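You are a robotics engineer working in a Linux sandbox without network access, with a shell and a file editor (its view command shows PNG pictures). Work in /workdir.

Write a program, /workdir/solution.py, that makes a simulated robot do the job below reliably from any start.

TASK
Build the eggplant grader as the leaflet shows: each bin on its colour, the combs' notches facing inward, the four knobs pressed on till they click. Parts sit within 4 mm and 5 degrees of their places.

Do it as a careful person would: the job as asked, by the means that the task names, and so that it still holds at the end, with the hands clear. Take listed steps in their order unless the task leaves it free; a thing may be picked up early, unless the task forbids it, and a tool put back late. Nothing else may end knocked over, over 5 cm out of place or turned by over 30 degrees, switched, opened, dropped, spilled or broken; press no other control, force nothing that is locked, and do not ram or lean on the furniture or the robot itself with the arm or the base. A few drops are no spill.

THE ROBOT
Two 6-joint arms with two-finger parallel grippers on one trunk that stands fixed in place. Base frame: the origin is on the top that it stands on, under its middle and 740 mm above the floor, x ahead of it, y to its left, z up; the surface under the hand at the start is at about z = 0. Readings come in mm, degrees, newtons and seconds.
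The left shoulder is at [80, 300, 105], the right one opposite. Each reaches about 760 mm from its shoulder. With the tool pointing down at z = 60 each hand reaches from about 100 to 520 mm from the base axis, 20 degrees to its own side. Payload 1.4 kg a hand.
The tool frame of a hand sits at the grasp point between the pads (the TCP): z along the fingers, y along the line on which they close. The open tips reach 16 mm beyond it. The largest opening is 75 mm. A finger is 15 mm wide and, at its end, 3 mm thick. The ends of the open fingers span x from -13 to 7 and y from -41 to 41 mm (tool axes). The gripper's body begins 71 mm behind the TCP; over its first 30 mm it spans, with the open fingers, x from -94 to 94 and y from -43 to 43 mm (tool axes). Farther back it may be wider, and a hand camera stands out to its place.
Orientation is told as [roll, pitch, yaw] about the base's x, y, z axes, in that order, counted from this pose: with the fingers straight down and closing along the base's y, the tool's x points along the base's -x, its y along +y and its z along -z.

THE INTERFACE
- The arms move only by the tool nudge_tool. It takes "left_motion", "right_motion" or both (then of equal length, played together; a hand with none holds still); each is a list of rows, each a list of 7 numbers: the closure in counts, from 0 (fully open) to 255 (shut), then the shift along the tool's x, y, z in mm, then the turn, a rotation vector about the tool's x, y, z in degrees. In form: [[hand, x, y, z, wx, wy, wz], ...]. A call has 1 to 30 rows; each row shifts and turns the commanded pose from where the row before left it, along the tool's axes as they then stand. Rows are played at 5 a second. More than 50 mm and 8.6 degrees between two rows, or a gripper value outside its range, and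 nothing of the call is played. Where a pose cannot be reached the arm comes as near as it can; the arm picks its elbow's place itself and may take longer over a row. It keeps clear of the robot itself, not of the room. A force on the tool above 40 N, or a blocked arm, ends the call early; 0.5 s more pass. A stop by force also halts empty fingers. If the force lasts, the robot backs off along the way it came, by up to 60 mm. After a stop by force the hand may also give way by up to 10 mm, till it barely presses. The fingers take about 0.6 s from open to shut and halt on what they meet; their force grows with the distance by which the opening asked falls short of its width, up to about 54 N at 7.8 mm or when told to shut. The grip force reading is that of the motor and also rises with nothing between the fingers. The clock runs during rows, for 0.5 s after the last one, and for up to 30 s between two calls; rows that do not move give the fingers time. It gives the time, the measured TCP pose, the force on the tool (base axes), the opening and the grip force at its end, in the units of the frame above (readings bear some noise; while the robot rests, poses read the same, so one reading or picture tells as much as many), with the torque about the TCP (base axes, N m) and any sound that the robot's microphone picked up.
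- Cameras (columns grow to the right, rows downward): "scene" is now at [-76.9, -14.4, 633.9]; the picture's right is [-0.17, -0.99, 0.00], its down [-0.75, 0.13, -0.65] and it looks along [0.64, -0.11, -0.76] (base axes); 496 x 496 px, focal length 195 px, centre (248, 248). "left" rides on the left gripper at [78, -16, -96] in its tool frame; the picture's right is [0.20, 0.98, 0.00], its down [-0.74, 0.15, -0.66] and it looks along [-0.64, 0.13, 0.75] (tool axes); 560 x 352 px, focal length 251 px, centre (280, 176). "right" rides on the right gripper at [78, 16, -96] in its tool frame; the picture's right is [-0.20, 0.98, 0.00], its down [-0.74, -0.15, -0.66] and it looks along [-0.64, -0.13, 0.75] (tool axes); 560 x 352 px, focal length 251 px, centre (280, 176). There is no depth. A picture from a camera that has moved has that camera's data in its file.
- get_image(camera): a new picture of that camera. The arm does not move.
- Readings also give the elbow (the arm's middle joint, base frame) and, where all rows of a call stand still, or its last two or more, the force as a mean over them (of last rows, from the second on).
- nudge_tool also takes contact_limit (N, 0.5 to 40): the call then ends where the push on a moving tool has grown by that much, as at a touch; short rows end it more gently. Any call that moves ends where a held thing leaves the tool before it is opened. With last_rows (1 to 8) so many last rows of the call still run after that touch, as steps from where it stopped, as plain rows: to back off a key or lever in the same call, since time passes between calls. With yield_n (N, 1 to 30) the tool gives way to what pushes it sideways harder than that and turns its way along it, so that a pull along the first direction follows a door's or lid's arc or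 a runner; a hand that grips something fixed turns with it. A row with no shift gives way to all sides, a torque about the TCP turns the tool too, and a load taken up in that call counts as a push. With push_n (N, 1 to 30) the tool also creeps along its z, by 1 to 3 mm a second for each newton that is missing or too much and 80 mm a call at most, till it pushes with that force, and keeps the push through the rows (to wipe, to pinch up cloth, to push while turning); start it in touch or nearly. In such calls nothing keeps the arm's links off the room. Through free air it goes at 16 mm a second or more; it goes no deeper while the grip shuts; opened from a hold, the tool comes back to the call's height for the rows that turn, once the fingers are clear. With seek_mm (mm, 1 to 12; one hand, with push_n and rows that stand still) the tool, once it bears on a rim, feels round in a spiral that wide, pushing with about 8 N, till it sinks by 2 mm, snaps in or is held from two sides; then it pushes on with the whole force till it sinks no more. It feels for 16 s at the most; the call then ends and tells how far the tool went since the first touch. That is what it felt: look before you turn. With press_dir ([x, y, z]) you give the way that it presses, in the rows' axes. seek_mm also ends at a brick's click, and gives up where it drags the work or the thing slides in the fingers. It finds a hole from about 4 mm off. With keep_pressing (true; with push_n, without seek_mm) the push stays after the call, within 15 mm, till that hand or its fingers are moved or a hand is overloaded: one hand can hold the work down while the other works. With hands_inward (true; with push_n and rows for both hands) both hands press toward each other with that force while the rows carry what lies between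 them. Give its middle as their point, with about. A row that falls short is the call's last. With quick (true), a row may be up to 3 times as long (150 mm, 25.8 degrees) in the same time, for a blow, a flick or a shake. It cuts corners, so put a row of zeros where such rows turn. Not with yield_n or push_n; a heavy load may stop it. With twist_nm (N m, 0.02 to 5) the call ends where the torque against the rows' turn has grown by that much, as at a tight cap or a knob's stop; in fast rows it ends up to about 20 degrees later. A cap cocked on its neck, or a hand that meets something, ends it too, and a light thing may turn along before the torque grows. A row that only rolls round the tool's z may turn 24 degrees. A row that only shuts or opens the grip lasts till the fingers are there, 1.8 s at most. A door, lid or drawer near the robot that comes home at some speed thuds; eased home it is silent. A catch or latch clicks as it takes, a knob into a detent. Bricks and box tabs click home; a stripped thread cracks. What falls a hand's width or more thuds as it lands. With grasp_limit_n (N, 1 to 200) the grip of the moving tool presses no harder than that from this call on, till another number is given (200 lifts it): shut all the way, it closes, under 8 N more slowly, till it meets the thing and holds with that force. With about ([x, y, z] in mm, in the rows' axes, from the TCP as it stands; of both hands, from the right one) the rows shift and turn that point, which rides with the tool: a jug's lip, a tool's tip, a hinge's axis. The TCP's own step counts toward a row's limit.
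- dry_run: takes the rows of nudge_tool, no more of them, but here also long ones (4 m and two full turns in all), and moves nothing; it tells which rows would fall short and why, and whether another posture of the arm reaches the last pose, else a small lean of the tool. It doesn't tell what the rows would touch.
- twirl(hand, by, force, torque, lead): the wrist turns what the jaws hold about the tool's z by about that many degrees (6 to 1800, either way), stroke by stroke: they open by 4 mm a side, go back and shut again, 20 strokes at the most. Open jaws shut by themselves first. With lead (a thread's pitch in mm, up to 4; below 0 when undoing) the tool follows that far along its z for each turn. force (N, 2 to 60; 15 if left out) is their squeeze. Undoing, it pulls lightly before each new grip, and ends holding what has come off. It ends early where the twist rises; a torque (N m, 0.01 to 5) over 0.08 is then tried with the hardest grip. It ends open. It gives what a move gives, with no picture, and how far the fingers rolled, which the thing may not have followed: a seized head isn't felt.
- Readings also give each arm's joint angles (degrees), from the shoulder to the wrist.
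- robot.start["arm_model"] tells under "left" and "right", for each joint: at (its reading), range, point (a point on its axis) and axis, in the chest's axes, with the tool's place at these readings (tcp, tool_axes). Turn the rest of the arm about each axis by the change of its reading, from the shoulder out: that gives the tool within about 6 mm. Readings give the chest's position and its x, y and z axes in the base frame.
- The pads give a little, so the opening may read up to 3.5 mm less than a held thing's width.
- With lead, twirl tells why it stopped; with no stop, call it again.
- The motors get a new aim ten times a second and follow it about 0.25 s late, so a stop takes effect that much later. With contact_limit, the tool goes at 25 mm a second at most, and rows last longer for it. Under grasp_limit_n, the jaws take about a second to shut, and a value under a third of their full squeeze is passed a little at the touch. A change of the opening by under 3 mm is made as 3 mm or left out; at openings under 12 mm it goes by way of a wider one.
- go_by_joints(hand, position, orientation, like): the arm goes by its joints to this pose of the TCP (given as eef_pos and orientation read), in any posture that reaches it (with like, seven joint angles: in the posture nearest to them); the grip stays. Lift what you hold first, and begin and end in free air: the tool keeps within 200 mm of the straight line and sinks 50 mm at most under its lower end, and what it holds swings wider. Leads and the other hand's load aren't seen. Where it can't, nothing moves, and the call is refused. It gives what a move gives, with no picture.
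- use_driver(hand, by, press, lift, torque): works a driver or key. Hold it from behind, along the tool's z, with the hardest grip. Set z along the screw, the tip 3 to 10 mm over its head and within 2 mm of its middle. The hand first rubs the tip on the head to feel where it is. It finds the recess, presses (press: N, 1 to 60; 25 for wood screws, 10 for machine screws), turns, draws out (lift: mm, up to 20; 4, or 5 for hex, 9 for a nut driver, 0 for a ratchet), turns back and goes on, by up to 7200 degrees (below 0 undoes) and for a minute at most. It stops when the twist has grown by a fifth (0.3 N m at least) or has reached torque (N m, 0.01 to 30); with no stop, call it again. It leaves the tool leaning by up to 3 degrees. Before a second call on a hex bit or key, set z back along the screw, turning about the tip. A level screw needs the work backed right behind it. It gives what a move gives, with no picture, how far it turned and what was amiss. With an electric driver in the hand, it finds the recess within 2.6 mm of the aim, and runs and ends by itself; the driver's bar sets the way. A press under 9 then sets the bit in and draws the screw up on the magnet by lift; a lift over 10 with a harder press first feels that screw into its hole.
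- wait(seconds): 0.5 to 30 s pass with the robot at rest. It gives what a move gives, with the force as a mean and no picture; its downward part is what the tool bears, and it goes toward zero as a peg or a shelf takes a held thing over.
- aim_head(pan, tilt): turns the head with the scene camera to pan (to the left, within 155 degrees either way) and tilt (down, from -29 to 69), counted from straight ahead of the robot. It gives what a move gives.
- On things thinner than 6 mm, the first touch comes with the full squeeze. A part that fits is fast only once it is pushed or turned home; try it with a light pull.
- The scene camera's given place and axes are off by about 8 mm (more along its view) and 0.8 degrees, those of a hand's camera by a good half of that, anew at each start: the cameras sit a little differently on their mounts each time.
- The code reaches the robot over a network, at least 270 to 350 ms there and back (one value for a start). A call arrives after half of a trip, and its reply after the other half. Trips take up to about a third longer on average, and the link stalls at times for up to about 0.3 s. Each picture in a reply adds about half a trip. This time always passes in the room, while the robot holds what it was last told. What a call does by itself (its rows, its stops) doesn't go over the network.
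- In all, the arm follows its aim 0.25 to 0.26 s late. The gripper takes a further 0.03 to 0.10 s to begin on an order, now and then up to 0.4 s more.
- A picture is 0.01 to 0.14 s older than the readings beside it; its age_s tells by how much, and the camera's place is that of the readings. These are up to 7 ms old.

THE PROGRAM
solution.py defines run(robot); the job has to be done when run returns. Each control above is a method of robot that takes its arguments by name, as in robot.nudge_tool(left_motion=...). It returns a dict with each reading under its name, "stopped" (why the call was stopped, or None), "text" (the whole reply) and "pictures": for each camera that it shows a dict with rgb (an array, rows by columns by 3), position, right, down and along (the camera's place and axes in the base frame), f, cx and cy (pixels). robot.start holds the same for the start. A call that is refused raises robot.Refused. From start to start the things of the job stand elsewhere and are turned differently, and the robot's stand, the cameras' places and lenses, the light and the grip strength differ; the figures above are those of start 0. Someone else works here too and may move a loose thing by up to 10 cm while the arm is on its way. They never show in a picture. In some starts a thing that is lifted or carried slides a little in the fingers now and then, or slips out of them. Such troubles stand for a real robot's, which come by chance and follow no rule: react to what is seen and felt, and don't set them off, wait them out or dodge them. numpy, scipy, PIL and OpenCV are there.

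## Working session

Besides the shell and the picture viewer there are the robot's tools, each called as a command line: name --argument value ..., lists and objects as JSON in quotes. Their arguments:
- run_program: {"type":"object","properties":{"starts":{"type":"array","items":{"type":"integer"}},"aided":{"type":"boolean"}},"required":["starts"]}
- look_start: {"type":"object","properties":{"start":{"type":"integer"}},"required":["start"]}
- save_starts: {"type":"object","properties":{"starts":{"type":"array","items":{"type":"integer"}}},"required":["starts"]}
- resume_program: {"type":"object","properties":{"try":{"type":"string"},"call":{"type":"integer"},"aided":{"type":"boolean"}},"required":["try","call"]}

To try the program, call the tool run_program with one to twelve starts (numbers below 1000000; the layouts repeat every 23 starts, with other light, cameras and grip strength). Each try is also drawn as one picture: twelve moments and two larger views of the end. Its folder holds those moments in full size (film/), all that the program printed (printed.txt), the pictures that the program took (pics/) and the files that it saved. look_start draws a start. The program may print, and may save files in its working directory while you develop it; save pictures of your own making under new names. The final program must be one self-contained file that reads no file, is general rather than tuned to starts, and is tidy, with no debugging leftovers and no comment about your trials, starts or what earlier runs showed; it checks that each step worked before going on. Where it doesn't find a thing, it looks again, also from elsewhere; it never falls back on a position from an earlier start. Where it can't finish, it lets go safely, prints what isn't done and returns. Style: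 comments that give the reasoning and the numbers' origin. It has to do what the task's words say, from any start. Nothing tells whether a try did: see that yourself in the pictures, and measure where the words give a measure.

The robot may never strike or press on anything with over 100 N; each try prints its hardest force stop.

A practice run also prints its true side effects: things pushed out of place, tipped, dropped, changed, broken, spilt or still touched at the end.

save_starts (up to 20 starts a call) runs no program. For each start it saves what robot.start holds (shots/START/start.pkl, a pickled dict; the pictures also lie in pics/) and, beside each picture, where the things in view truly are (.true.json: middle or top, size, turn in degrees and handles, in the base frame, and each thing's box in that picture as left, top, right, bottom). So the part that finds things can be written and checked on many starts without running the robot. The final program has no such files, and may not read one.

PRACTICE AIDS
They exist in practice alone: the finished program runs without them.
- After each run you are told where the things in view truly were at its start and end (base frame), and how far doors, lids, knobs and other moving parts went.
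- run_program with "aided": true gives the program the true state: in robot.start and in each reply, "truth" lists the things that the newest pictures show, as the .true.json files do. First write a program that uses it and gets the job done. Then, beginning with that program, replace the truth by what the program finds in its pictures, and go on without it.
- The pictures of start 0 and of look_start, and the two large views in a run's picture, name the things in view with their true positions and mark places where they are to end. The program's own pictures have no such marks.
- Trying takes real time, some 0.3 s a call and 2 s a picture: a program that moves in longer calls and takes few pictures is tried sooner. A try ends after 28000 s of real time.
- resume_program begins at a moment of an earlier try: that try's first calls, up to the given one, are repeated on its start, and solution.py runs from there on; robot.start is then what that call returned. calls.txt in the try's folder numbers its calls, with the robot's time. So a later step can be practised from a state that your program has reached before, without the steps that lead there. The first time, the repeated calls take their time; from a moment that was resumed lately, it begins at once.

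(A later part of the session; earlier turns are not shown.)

run_program --starts '[124,125,126,127,128,129,131,132,133,134,135,136]' --aided false

```text
start 124: the program ran to its end; ended at 1754 s after 794 calls; force stops 0; side effects: none; picture: runs/038_start124/film.png
truly, at the start (base frame, mm): grader base middle [216.0, 4.0, 16.0], turned 91.0 degrees; size bin middle [266.0, -319.0, 20.0], turned -82.0 degrees; size bin middle [282.0, -214.0, 20.0], turned -87.0 degrees; size bin middle [226.0, -468.0, 20.0], turned 118.0 degrees; size bin middle [527.0, -414.0, 20.0], turned 154.0 degrees; tall comb middle [274.0, 283.0, 72.0], turned -81.0 degrees; keeper bar middle [330.0, 343.0, 7.0], turned -90.0 degrees; short comb middle [280.0, 229.0, 60.0], turned -81.0 degrees; keeper bar middle [276.0, 400.0, 7.0], turned 86.0 degrees; grading rod middle [574.0, 351.0, 18.0], turned 155.0 degrees; grading rod middle [602.0, 338.0, 18.0], turned 155.0 degrees; grading rod middle [630.0, 325.0, 18.0], turned 155.0 degrees; grading rod middle [658.0, 312.0, 18.0], turned 155.0 degrees; push knob middle [446.0, 64.0, 9.0], turned -88.0 degrees; push knob middle [383.0, 65.0, 9.0], turned 146.0 degrees; push knob middle [460.0, -264.0, 9.0], turned 173.0 degrees
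truly, at the end (base frame, mm): grader base middle [216.0, 4.0, 16.0], turned 91.0 degrees; size bin middle [219.0, -86.0, 32.0], turned -89.0 degrees; size bin middle [217.0, -26.0, 32.0], turned -89.0 degrees; size bin middle [215.0, 34.0, 32.0], turned 91.0 degrees; size bin middle [215.0, 95.0, 32.0], turned -89.0 degrees; tall comb middle [218.0, -135.0, 76.0], turned 91.0 degrees; keeper bar middle [219.0, -134.0, 124.0], turned 91.0 degrees; short comb middle [214.0, 144.0, 64.0], turned 91.0 degrees; keeper bar middle [214.0, 143.0, 99.0], turned 91.0 degrees; grading rod middle [154.0, 6.0, 97.0], turned -3.0 degrees; grading rod middle [277.0, 7.0, 97.0], turned -11.0 degrees; grading rod middle [195.0, 6.0, 97.0], turned -8.0 degrees; grading rod middle [238.0, 6.0, 97.0], turned -11.0 degrees; push knob middle [308.0, 145.0, 116.0], turned -70.0 degrees; push knob middle [124.0, -136.0, 141.0], turned 177.0 degrees; push knob middle [312.0, -133.0, 141.0], turned -142.0 degrees
the grader is built

start 125: the program ran to its end; ended at 1483 s after 729 calls; force stops 0; side effects: none; picture: runs/038_start125/film.png
truly, at the start (base frame, mm): grader base middle [355.0, -102.0, 16.0], turned -90.0 degrees; size bin middle [295.0, -412.0, 20.0], turned -89.0 degrees; size bin middle [300.0, -336.0, 20.0], turned -91.0 degrees; size bin middle [524.0, -525.0, 20.0], turned -101.0 degrees; size bin middle [178.0, -558.0, 20.0], turned -158.0 degrees; tall comb middle [317.0, 166.0, 72.0], turned -83.0 degrees; keeper bar middle [313.0, 231.0, 7.0], turned -87.0 degrees; short comb middle [323.0, 112.0, 60.0], turned -83.0 degrees; keeper bar middle [295.0, 338.0, 7.0], turned 86.0 degrees; grading rod middle [528.0, 223.0, 18.0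], turned -168.0 degrees; grading rod middle [558.0, 230.0, 18.0], turned -168.0 degrees; grading rod middle [588.0, 236.0, 18.0], turned -168.0 degrees; grading rod middle [619.0, 243.0, 18.0], turned -168.0 degrees; push knob middle [204.0, -45.0, 9.0], turned -128.0 degrees; push knob middle [501.0, -280.0, 9.0], turned -7.0 degrees; push knob middle [407.0, -478.0, 9.0], turned -54.0 degrees
truly, at the end (base frame, mm): grader base middle [355.0, -102.0, 16.0], turned -90.0 degrees; size bin middle [356.0, -10.0, 32.0], turned -90.0 degrees; size bin middle [356.0, -72.0, 32.0], turned -90.0 degrees; size bin middle [355.0, -132.0, 32.0], turned -90.0 degrees; size bin middle [353.0, -194.0, 32.0], turned -90.0 degrees; tall comb middle [355.0, 37.0, 76.0], turned -90.0 degrees; keeper bar middle [354.0, 36.0, 124.0], turned -90.0 degrees; short comb middle [355.0, -241.0, 64.0], turned -90.0 degrees; keeper bar middle [354.0, -241.0, 99.0], turned -90.0 degrees; grading rod middle [417.0, -102.0, 97.0], turned 35.0 degrees; grading rod middle [293.0, -104.0, 97.0], turned 25.0 degrees; grading rod middle [375.0, -102.0, 97.0], turned 32.0 degrees; grading rod middle [335.0, -104.0, 97.0], turned 168.0 degrees; push knob middle [261.0, 37.0, 141.0], turned 155.0 degrees; push knob middle [261.0, -241.0, 116.0], turned 67.0 degrees; push knob middle [449.0, 37.0, 141.0], turned 115.0 degrees
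the grader is built

start 126: the program ran to its end; ended at 1469 s after 722 calls; force stops 0; side effects: none; picture: runs/038_start126/film.png
truly, at the start (base frame, mm): grader base middle [320.0, -112.0, 16.0], turned -156.0 degrees; size bin middle [291.0, -403.0, 20.0], turned -92.0 degrees; size bin middle [300.0, -327.0, 20.0], turned -90.0 degrees; size bin middle [249.0, -570.0, 20.0], turned -19.0 degrees; size bin middle [574.0, -487.0, 20.0], turned -84.0 degrees; tall comb middle [316.0, 163.0, 72.0], turned -98.0 degrees; keeper bar middle [225.0, 248.0, 7.0], turned -85.0 degrees; short comb middle [309.0, 109.0, 60.0], turned -98.0 degrees; keeper bar middle [323.0, 329.0, 7.0], turned -93.0 degrees; grading rod middle [542.0, 248.0, 18.0], turned 175.0 degrees; grading rod middle [573.0, 246.0, 18.0], turned 175.0 degrees; grading rod middle [604.0, 243.0, 18.0], turned 175.0 degrees; grading rod middle [635.0, 240.0, 18.0], turned 175.0 degrees; push knob middle [420.0, -504.0, 9.0], turned 105.0 degrees; push knob middle [463.0, -365.0, 9.0], turned -94.0 degrees; push knob middle [424.0, -328.0, 9.0], turned -162.0 degrees
truly, at the end (base frame, mm): grader base middle [320.0, -112.0, 16.0], turned -156.0 degrees; size bin middle [404.0, -75.0, 32.0], turned -156.0 degrees; size bin middle [348.0, -99.0, 32.0], turned -156.0 degrees; size bin middle [294.0, -124.0, 32.0], turned -156.0 degrees; size bin middle [236.0, -147.0, 32.0], turned -156.0 degrees; tall comb middle [447.0, -55.0, 76.0], turned -156.0 degrees; keeper bar middle [193.0, -169.0, 99.0], turned -155.0 degrees; short comb middle [193.0, -169.0, 64.0], turned -156.0 degrees; keeper bar middle [447.0, -55.0, 124.0], turned -156.0 degrees; grading rod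 middle [293.0, -58.0, 97.0], turned 78.0 degrees; grading rod middle [327.0, -131.0, 97.0], turned -59.0 degrees; grading rod middle [310.0, -94.0, 97.0], turned 82.0 degrees; grading rod middle [343.0, -169.0, 97.0], turned -31.0 degrees; push knob middle [154.0, -83.0, 116.0], turned -154.0 degrees; push knob middle [231.0, -255.0, 116.0], turned -99.0 degrees; push knob middle [486.0, -141.0, 141.0], turned 121.0 degrees
the hand does not get to the blue bin; trying anew
the grader is built

start 127: the program ran to its end; ended at 1444 s after 695 calls; force stops 0; side effects: none; picture: runs/038_start127/film.png
truly, at the start (base frame, mm): grader base middle [306.0, -101.0, 16.0], turned -82.0 degrees; size bin middle [192.0, -431.0, 20.0], turned -107.0 degrees; size bin middle [256.0, -332.0, 20.0], turned -91.0 degrees; size bin middle [220.0, -579.0, 20.0], turned 124.0 degrees; size bin middle [608.0, -486.0, 20.0], turned -86.0 degrees; tall comb middle [330.0, 170.0, 72.0], turned -90.0 degrees; keeper bar middle [341.0, 222.0, 7.0], turned -93.0 degrees; short comb middle [330.0, 116.0, 60.0], turned -90.0 degrees; keeper bar middle [382.0, 354.0, 7.0], turned 111.0 degrees; grading rod middle [545.0, 251.0, 18.0], turned 172.0 degrees; grading rod middle [575.0, 247.0, 18.0], turned 172.0 degrees; grading rod middle [606.0, 243.0, 18.0], turned 172.0 degrees; grading rod middle [637.0, 238.0, 18.0], turned 172.0 degrees; push knob middle [510.0, -352.0, 9.0], turned -145.0 degrees; push knob middle [474.0, -60.0, 9.0], turned -157.0 degrees; push knob middle [497.0, -511.0, 9.0], turned 75.0 degrees
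truly, at the end (base frame, mm): grader base middle [306.0, -101.0, 16.0], turned -82.0 degrees; size bin middle [294.0, -10.0, 32.0], turned -82.0 degrees; size bin middle [302.0, -71.0, 32.0], turned -82.0 degrees; size bin middle [312.0, -130.0, 32.0], turned -82.0 degrees; size bin middle [317.0, -194.0, 32.0], turned 97.0 degrees; tall comb middle [287.0, 37.0, 76.0], turned -82.0 degrees; keeper bar middle [325.0, -239.0, 99.0], turned 98.0 degrees; short comb middle [326.0, -239.0, 64.0], turned -82.0 degrees; keeper bar middle [287.0, 37.0, 124.0], turned 98.0 degrees; grading rod middle [286.0, -104.0, 97.0], turned 16.0 degrees; grading rod middle [366.0, -92.0, 97.0], turned 19.0 degrees; grading rod middle [245.0, -109.0, 98.0], turned 7.0 degrees; grading rod middle [326.0, -100.0, 97.0], turned -175.0 degrees; push knob middle [233.0, -252.0, 116.0], turned 177.0 degrees; push knob middle [380.0, 50.0, 141.0], turned -59.0 degrees; push knob middle [419.0, -226.0, 116.0], turned 83.0 degrees
the grader is built

start 128: the program ran to its end; ended at 1497 s after 773 calls; force stops 0; side effects: none; picture: runs/038_start128/film.png
truly, at the start (base frame, mm): grader base middle [353.0, -108.0, 16.0], turned -84.0 degrees; size bin middle [248.0, -426.0, 20.0], turned -95.0 degrees; size bin middle [303.0, -338.0, 20.0], turned -94.0 degrees; size bin middle [220.0, -579.0, 20.0], turned -149.0 degrees; size bin middle [418.0, -425.0, 20.0], turned -87.0 degrees; tall comb middle [332.0, 170.0, 72.0], turned -81.0 degrees; keeper bar middle [228.0, 260.0, 7.0], turned -84.0 degrees; short comb middle [340.0, 117.0, 60.0], turned -81.0 degrees; keeper bar middle [285.0, 382.0, 7.0], turned 54.0 degrees; grading rod middle [523.0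, 262.0, 18.0], turned 176.0 degrees; grading rod middle [554.0, 260.0, 18.0], turned 176.0 degrees; grading rod middle [585.0, 258.0, 18.0], turned 176.0 degrees; grading rod middle [616.0, 256.0, 18.0], turned 176.0 degrees; push knob middle [544.0, -423.0, 9.0], turned -110.0 degrees; push knob middle [386.0, -492.0, 9.0], turned 19.0 degrees; push knob middle [474.0, -530.0, 9.0], turned -129.0 degrees
truly, at the end (base frame, mm): grader base middle [353.0, -108.0, 16.0], turned -84.0 degrees; size bin middle [345.0, -18.0, 32.0], turned -85.0 degrees; size bin middle [351.0, -78.0, 32.0], turned -84.0 degrees; size bin middle [359.0, -137.0, 32.0], turned -84.0 degrees; size bin middle [363.0, -198.0, 32.0], turned -84.0 degrees; tall comb middle [340.0, 31.0, 76.0], turned -84.0 degrees; keeper bar middle [367.0, -246.0, 99.0], turned 95.0 degrees; short comb middle [367.0, -247.0, 64.0], turned -85.0 degrees; keeper bar middle [341.0, 31.0, 124.0], turned 96.0 degrees; grading rod middle [334.0, -111.0, 97.0], turned 174.0 degrees; grading rod middle [293.0, -116.0, 97.0], turned 150.0 degrees; grading rod middle [415.0, -102.0, 97.0], turned 40.0 degrees; grading rod middle [375.0, -105.0, 98.0], turned 13.0 degrees; push knob middle [247.0, 21.0, 141.0], turned -90.0 degrees; push knob middle [461.0, -238.0, 116.0], turned -20.0 degrees; push knob middle [274.0, -256.0, 116.0], turned -94.0 degrees
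the grader is built

start 129: the program ran to its end; ended at 1473 s after 691 calls; force stops 0; side effects: none; picture: runs/038_start129/film.png
truly, at the start (base frame, mm): grader base middle [355.0, -102.0, 16.0], turned -90.0 degrees; size bin middle [224.0, -416.0, 20.0], turned -86.0 degrees; size bin middle [290.0, -325.0, 20.0], turned -83.0 degrees; size bin middle [186.0, -545.0, 20.0], turned 49.0 degrees; size bin middle [471.0, -458.0, 20.0], turned -86.0 degrees; tall comb middle [336.0, 156.0, 72.0], turned -90.0 degrees; keeper bar middle [241.0, 224.0, 7.0], turned -85.0 degrees; short comb middle [336.0, 102.0, 60.0], turned -90.0 degrees; keeper bar middle [338.0, 334.0, 7.0], turned 89.0 degrees; grading rod middle [506.0, 224.0, 18.0], turned -177.0 degrees; grading rod middle [537.0, 225.0, 18.0], turned -177.0 degrees; grading rod middle [568.0, 227.0, 18.0], turned -177.0 degrees; grading rod middle [598.0, 228.0, 18.0], turned -177.0 degrees; push knob middle [359.0, -427.0, 9.0], turned -29.0 degrees; push knob middle [419.0, -320.0, 9.0], turned 25.0 degrees; push knob middle [458.0, -382.0, 9.0], turned -70.0 degrees
truly, at the end (base frame, mm): grader base middle [355.0, -102.0, 16.0], turned -90.0 degrees; size bin middle [355.0, -11.0, 32.0], turned -90.0 degrees; size bin middle [356.0, -73.0, 32.0], turned -90.0 degrees; size bin middle [355.0, -131.0, 32.0], turned 90.0 degrees; size bin middle [354.0, -193.0, 32.0], turned -90.0 degrees; tall comb middle [355.0, 37.0, 76.0], turned -90.0 degrees; keeper bar middle [355.0, -241.0, 99.0], turned 90.0 degrees; short comb middle [355.0, -241.0, 64.0], turned -90.0 degrees; keeper bar middle [355.0, 37.0, 124.0], turned 90.0 degrees; grading rod middle [418.0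, -103.0, 97.0], turned 36.0 degrees; grading rod middle [294.0, -104.0, 97.0], turned 144.0 degrees; grading rod middle [335.0, -103.0, 97.0], turned 148.0 degrees; grading rod middle [377.0, -102.0, 97.0], turned 172.0 degrees; push knob middle [261.0, 36.0, 141.0], turned 1.0 degrees; push knob middle [449.0, -241.0, 116.0], turned 25.0 degrees; push knob middle [261.0, -241.0, 116.0], turned -114.0 degrees
the keeper bar slipped out; trying anew
the grader is built

start 131: the program ran to its end; ended at 1383 s after 672 calls; force stops 0; side effects: none; picture: runs/038_start131/film.png
truly, at the start (base frame, mm): grader base middle [355.0, -102.0, 16.0], turned -90.0 degrees; size bin middle [300.0, -426.0, 20.0], turned -90.0 degrees; size bin middle [262.0, -332.0, 20.0], turned -89.0 degrees; size bin middle [289.0, -558.0, 20.0], turned 149.0 degrees; size bin middle [529.0, -517.0, 20.0], turned -180.0 degrees; tall comb middle [340.0, 162.0, 72.0], turned -86.0 degrees; keeper bar middle [359.0, 224.0, 7.0], turned -93.0 degrees; short comb middle [344.0, 108.0, 60.0], turned -86.0 degrees; keeper bar middle [264.0, 353.0, 7.0], turned -36.0 degrees; grading rod middle [501.0, 226.0, 18.0], turned -179.0 degrees; grading rod middle [532.0, 226.0, 18.0], turned -179.0 degrees; grading rod middle [563.0, 226.0, 18.0], turned -179.0 degrees; grading rod middle [594.0, 227.0, 18.0], turned -179.0 degrees; push knob middle [397.0, -306.0, 9.0], turned -73.0 degrees; push knob middle [562.0, -405.0, 9.0], turned 8.0 degrees; push knob middle [492.0, -292.0, 9.0], turned -38.0 degrees
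truly, at the end (base frame, mm): grader base middle [355.0, -102.0, 16.0], turned -90.0 degrees; size bin middle [356.0, -10.0, 32.0], turned -90.0 degrees; size bin middle [355.0, -72.0, 32.0], turned -90.0 degrees; size bin middle [356.0, -132.0, 32.0], turned -90.0 degrees; size bin middle [355.0, -194.0, 32.0], turned -90.0 degrees; tall comb middle [355.0, 37.0, 76.0], turned -90.0 degrees; keeper bar middle [356.0, 36.0, 124.0], turned -90.0 degrees; short comb middle [355.0, -241.0, 64.0], turned -90.0 degrees; keeper bar middle [355.0, -240.0, 99.0], turned 90.0 degrees; grading rod middle [416.0, -102.0, 97.0], turned 36.0 degrees; grading rod middle [375.0, -103.0, 97.0], turned 32.0 degrees; grading rod middle [334.0, -103.0, 97.0], turned 29.0 degrees; grading rod middle [294.0, -101.0, 97.0], turned 144.0 degrees; push knob middle [261.0, -241.0, 116.0], turned -164.0 degrees; push knob middle [261.0, 37.0, 141.0], turned -14.0 degrees; push knob middle [449.0, 37.0, 141.0], turned -112.0 degrees
the grader is built

start 132: the program ran to its end; ended at 1483 s after 721 calls; force stops 0; side effects: none; picture: runs/038_start132/film.png
truly, at the start (base frame, mm): grader base middle [354.0, -98.0, 16.0], turned -89.0 degrees; size bin middle [246.0, -459.0, 20.0], turned 93.0 degrees; size bin middle [276.0, -366.0, 20.0], turned -87.0 degrees; size bin middle [308.0, -585.0, 20.0], turned 118.0 degrees; size bin middle [536.0, -448.0, 20.0], turned -92.0 degrees; tall comb middle [265.0, 160.0, 72.0], turned -91.0 degrees; keeper bar middle [316.0, 373.0, 7.0], turned -93.0 degrees; short comb middle [264.0, 106.0, 60.0], turned -91.0 degrees; keeper bar middle [259.0, 319.0, 7.0], turned -86.0 degrees; grading rod middle [543.0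, 215.0, 18.0], turned -154.0 degrees; grading rod middle [571.0, 228.0, 18.0], turned -154.0 degrees; grading rod middle [599.0, 242.0, 18.0], turned -154.0 degrees; grading rod middle [627.0, 255.0, 18.0], turned -154.0 degrees; push knob middle [428.0, -414.0, 9.0], turned -121.0 degrees; push knob middle [439.0, -339.0, 9.0], turned -135.0 degrees; push knob middle [481.0, -565.0, 9.0], turned -68.0 degrees
truly, at the end (base frame, mm): grader base middle [354.0, -98.0, 16.0], turned -89.0 degrees; size bin middle [354.0, -8.0, 32.0], turned 90.0 degrees; size bin middle [353.0, -68.0, 32.0], turned -90.0 degrees; size bin middle [355.0, -127.0, 32.0], turned -90.0 degrees; size bin middle [355.0, -192.0, 32.0], turned -90.0 degrees; tall comb middle [353.0, 40.0, 76.0], turned -90.0 degrees; keeper bar middle [353.0, 39.0, 124.0], turned -90.0 degrees; short comb middle [356.0, -237.0, 64.0], turned -89.0 degrees; keeper bar middle [355.0, -237.0, 99.0], turned 91.0 degrees; grading rod middle [293.0, -101.0, 97.0], turned 145.0 degrees; grading rod middle [416.0, -98.0, 97.0], turned 155.0 degrees; grading rod middle [375.0, -98.0, 97.0], turned 152.0 degrees; grading rod middle [334.0, -99.0, 97.0], turned 168.0 degrees; push knob middle [447.0, 40.0, 141.0], turned -60.0 degrees; push knob middle [262.0, -238.0, 116.0], turned 151.0 degrees; push knob middle [259.0, 39.0, 141.0], turned 7.0 degrees
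the grader is built

start 133: the program ran to its end; ended at 1528 s after 741 calls; force stops 0; side effects: none; picture: runs/038_start133/film.png
truly, at the start (base frame, mm): grader base middle [355.0, -102.0, 16.0], turned -90.0 degrees; size bin middle [270.0, -414.0, 20.0], turned -91.0 degrees; size bin middle [319.0, -311.0, 20.0], turned -90.0 degrees; size bin middle [266.0, -557.0, 20.0], turned 36.0 degrees; size bin middle [473.0, -525.0, 20.0], turned 150.0 degrees; tall comb middle [336.0, 166.0, 72.0], turned -94.0 degrees; keeper bar middle [106.0, 153.0, 7.0], turned -88.0 degrees; short comb middle [332.0, 112.0, 60.0], turned -94.0 degrees; keeper bar middle [256.0, 292.0, 7.0], turned -117.0 degrees; grading rod middle [527.0, 266.0, 18.0], turned 167.0 degrees; grading rod middle [557.0, 259.0, 18.0], turned 167.0 degrees; grading rod middle [587.0, 252.0, 18.0], turned 167.0 degrees; grading rod middle [617.0, 245.0, 18.0], turned 167.0 degrees; push knob middle [504.0, -231.0, 9.0], turned -112.0 degrees; push knob middle [132.0, -198.0, 9.0], turned 158.0 degrees; push knob middle [424.0, -377.0, 9.0], turned 35.0 degrees
truly, at the end (base frame, mm): grader base middle [355.0, -102.0, 16.0], turned -90.0 degrees; size bin middle [356.0, -11.0, 32.0], turned -90.0 degrees; size bin middle [355.0, -72.0, 32.0], turned -90.0 degrees; size bin middle [354.0, -132.0, 32.0], turned 90.0 degrees; size bin middle [354.0, -193.0, 32.0], turned -90.0 degrees; tall comb middle [356.0, 37.0, 76.0], turned -90.0 degrees; keeper bar middle [355.0, -241.0, 99.0], turned -90.0 degrees; short comb middle [355.0, -241.0, 64.0], turned -90.0 degrees; keeper bar middle [356.0, 36.0, 124.0], turned -90.0 degrees; grading rod middle [294.0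, -104.0, 97.0], turned -1.0 degrees; grading rod middle [336.0, -103.0, 97.0], turned 3.0 degrees; grading rod middle [376.0, -103.0, 97.0], turned 12.0 degrees; grading rod middle [418.0, -103.0, 97.0], turned 12.0 degrees; push knob middle [449.0, -242.0, 116.0], turned 155.0 degrees; push knob middle [450.0, 37.0, 141.0], turned -82.0 degrees; push knob middle [261.0, -241.0, 116.0], turned 19.0 degrees
the grader is built

start 134: the program ran to its end; ended at 1544 s after 710 calls; force stops 0; side effects: none; picture: runs/038_start134/film.png
truly, at the start (base frame, mm): grader base middle [339.0, -81.0, 16.0], turned -90.0 degrees; size bin middle [244.0, -442.0, 20.0], turned -100.0 degrees; size bin middle [372.0, -342.0, 20.0], turned -101.0 degrees; size bin middle [411.0, -582.0, 20.0], turned -131.0 degrees; size bin middle [553.0, -451.0, 20.0], turned 96.0 degrees; tall comb middle [306.0, 183.0, 72.0], turned -92.0 degrees; keeper bar middle [336.0, 241.0, 7.0], turned -85.0 degrees; short comb middle [304.0, 129.0, 60.0], turned -92.0 degrees; keeper bar middle [344.0, 373.0, 7.0], turned 50.0 degrees; grading rod middle [484.0, 271.0, 18.0], turned -175.0 degrees; grading rod middle [514.0, 274.0, 18.0], turned -175.0 degrees; grading rod middle [545.0, 276.0, 18.0], turned -175.0 degrees; grading rod middle [576.0, 279.0, 18.0], turned -175.0 degrees; push knob middle [497.0, -189.0, 9.0], turned -148.0 degrees; push knob middle [382.0, -429.0, 9.0], turned 69.0 degrees; push knob middle [499.0, -85.0, 9.0], turned -51.0 degrees
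truly, at the end (base frame, mm): grader base middle [339.0, -81.0, 16.0], turned -90.0 degrees; size bin middle [341.0, 10.0, 32.0], turned -90.0 degrees; size bin middle [338.0, -50.0, 32.0], turned -89.0 degrees; size bin middle [341.0, -111.0, 32.0], turned -89.0 degrees; size bin middle [340.0, -172.0, 32.0], turned -90.0 degrees; tall comb middle [338.0, 58.0, 76.0], turned -90.0 degrees; keeper bar middle [340.0, -220.0, 99.0], turned -90.0 degrees; short comb middle [340.0, -220.0, 64.0], turned -90.0 degrees; keeper bar middle [338.0, 57.0, 124.0], turned 90.0 degrees; grading rod middle [359.0, -83.0, 97.0], turned 33.0 degrees; grading rod middle [319.0, -81.0, 98.0], turned 149.0 degrees; grading rod middle [278.0, -82.0, 97.0], turned 0.0 degrees; grading rod middle [401.0, -82.0, 97.0], turned 154.0 degrees; push knob middle [246.0, -221.0, 116.0], turned 139.0 degrees; push knob middle [244.0, 57.0, 141.0], turned 160.0 degrees; push knob middle [434.0, -220.0, 116.0], turned -140.0 degrees
the keeper bar slipped out; trying anew
the grader is built

start 135: the program ran to its end; ended at 1541 s after 719 calls; force stops 0; side effects: none; picture: runs/038_start135/film.png
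truly, at the start (base frame, mm): grader base middle [355.0, -102.0, 16.0], turned -90.0 degrees; size bin middle [286.0, -410.0, 20.0], turned -97.0 degrees; size bin middle [362.0, -321.0, 20.0], turned -88.0 degrees; size bin middle [182.0, -565.0, 20.0], turned 68.0 degrees; size bin middle [560.0, -459.0, 20.0], turned 70.0 degrees; tall comb middle [299.0, 182.0, 72.0], turned -84.0 degrees; keeper bar middle [342.0, 247.0, 7.0], turned -87.0 degrees; short comb middle [305.0, 129.0, 60.0], turned -84.0 degrees; keeper bar middle [303.0, 372.0, 7.0], turned 35.0 degrees; grading rod middle [534.0, 276.0, 18.0], turned 157.0 degrees; grading rod middle [562.0, 264.0, 18.0], turned 157.0 degrees; grading rod middle [591.0, 252.0, 18.0], turned 157.0 degrees; grading rod middle [619.0, 239.0, 18.0], turned 157.0 degrees; push knob middle [509.0, -252.0, 9.0], turned 110.0 degrees; push knob middle [446.0, -520.0, 9.0], turned -61.0 degrees; push knob middle [142.0, -204.0, 9.0], turned -145.0 degrees
truly, at the end (base frame, mm): grader base middle [355.0, -102.0, 16.0], turned -90.0 degrees; size bin middle [355.0, -11.0, 32.0], turned -90.0 degrees; size bin middle [355.0, -71.0, 32.0], turned -90.0 degrees; size bin middle [353.0, -134.0, 32.0], turned -90.0 degrees; size bin middle [355.0, -193.0, 32.0], turned 90.0 degrees; tall comb middle [356.0, 37.0, 76.0], turned -90.0 degrees; keeper bar middle [354.0, -240.0, 99.0], turned 90.0 degrees; short comb middle [355.0, -241.0, 64.0], turned -90.0 degrees; keeper bar middle [355.0, 36.0, 124.0], turned 90.0 degrees; grading rod middle [375.0, -103.0, 97.0], turned 12.0 degrees; grading rod middle [334.0, -103.0, 97.0], turned 3.0 degrees; grading rod middle [294.0, -103.0, 97.0], turned -1.0 degrees; grading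 rod middle [416.0, -101.0, 97.0], turned 9.0 degrees; push knob middle [262.0, 37.0, 141.0], turned 33.0 degrees; push knob middle [261.0, -241.0, 116.0], turned -75.0 degrees; push knob middle [450.0, 37.0, 141.0], turned -38.0 degrees
the grader is built

start 136: the program ran to its end; ended at 1506 s after 693 calls; force stops 0; side effects: gr high is still touched; gr knob0 is still touched; gr rod0 is still touched; picture: runs/038_start136/film.png
truly, at the start (base frame, mm): grader base middle [355.0, -102.0, 16.0], turned -90.0 degrees; size bin middle [269.0, -403.0, 20.0], turned -89.0 degrees; size bin middle [321.0, -318.0, 20.0], turned -91.0 degrees; size bin middle [385.0, -548.0, 20.0], turned 6.0 degrees; size bin middle [542.0, -491.0, 20.0], turned 71.0 degrees; tall comb middle [309.0, 208.0, 72.0], turned -91.0 degrees; keeper bar middle [229.0, 355.0, 7.0], turned -49.0 degrees; short comb middle [308.0, 154.0, 60.0], turned -91.0 degrees; keeper bar middle [387.0, 356.0, 7.0], turned 152.0 degrees; grading rod middle [536.0, 233.0, 18.0], turned -167.0 degrees; grading rod middle [567.0, 240.0, 18.0], turned -167.0 degrees; grading rod middle [597.0, 247.0, 18.0], turned -167.0 degrees; grading rod middle [627.0, 253.0, 18.0], turned -167.0 degrees; push knob middle [202.0, -79.0, 9.0], turned 47.0 degrees; push knob middle [517.0, -76.0, 9.0], turned -169.0 degrees; push knob middle [126.0, -127.0, 9.0], turned 97.0 degrees
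truly, at the end (base frame, mm): grader base middle [355.0, -102.0, 16.0], turned -90.0 degrees; size bin middle [354.0, -10.0, 32.0], turned -90.0 degrees; size bin middle [356.0, -71.0, 32.0], turned -90.0 degrees; size bin middle [356.0, -132.0, 32.0], turned 90.0 degrees; size bin middle [354.0, -193.0, 32.0], turned 90.0 degrees; tall comb middle [354.0, 40.0, 77.0], turned -90.0 degrees; keeper bar middle [354.0, -243.0, 99.0], turned 90.0 degrees; short comb middle [354.0, -242.0, 64.0], turned -90.0 degrees; keeper bar middle [354.0, 42.0, 124.0], turned 90.0 degrees; grading rod middle [415.0, -106.0, 97.0], turned -172.0 degrees; grading rod middle [292.0, -106.0, 97.0], turned 26.0 degrees; grading rod middle [374.0, -105.0, 98.0], turned 32.0 degrees; grading rod middle [334.0, -105.0, 98.0], turned 168.0 degrees; push knob middle [448.0, 42.0, 141.0], turned 136.0 degrees; push knob middle [448.0, -244.0, 116.0], turned 33.0 degrees; push knob middle [260.0, -245.0, 116.0], turned 86.0 degrees
not built in: knob
```

```bash
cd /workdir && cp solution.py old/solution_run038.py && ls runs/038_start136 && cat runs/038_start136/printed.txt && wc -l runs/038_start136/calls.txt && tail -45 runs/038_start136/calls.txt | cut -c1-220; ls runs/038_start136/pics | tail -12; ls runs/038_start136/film
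```

```text
calls.txt
film
film.png
pics
printed.txt
solution.py
not built in: knob
693 runs/038_start136/calls.txt
649 1377.0 s nudge_tool
650 1378.5 s nudge_tool
651 1379.9 s nudge_tool
652 1381.3 s nudge_tool
653 1382.8 s nudge_tool
654 1384.5 s nudge_tool
655 1386.7 s nudge_tool
656 1387.0 s get_image
657 1394.1 s nudge_tool
658 1394.4 s get_image
659 1396.4 s nudge_tool
660 1402.3 s nudge_tool
661 1402.6 s get_image
662 1405.0 s nudge_tool
663 1405.3 s get_image
664 1406.2 s get_image
665 1408.3 s nudge_tool
666 1409.8 s nudge_tool
667 1411.3 s nudge_tool
668 1411.7 s get_image
669 1413.5 s nudge_tool
670 1415.0 s nudge_tool
671 1416.5 s nudge_tool
672 1417.8 s nudge_tool
673 1419.4 s nudge_tool
674 1420.9 s nudge_tool
675 1422.3 s nudge_tool
676 1422.7 s get_image
677 1425.2 s nudge_tool
678 1425.5 s get_image
679 1427.7 s nudge_tool
680 1429.1 s nudge_tool
681 1430.6 s nudge_tool
682 1433.2 s nudge_tool
683 1435.0 s nudge_tool
684 1436.9 s nudge_tool
685 1438.0 s nudge_tool
686 1439.0 s nudge_tool
687 1440.5 s nudge_tool
688 1441.6 s nudge_tool
689 1441.8 s get_image
690 1445.3 s get_image
691 1447.7 s nudge_tool
692 1470.5 s nudge_tool
693 1505.5 s nudge_tool
722_right.json
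722_right.png
726_right.json
726_right.png
734_right.json
734_right.png
737_right.json
737_right.png
748_left.json
748_left.png
749_right.json
749_right.png
00_0s.png
01_47s.png
02_88s.png
03_145s.png
04_252s.png
05_348s.png
06_546s.png
07_715s.png
08_888s.png
09_1093s.png
10_1284s.png
11_1506s.png
```

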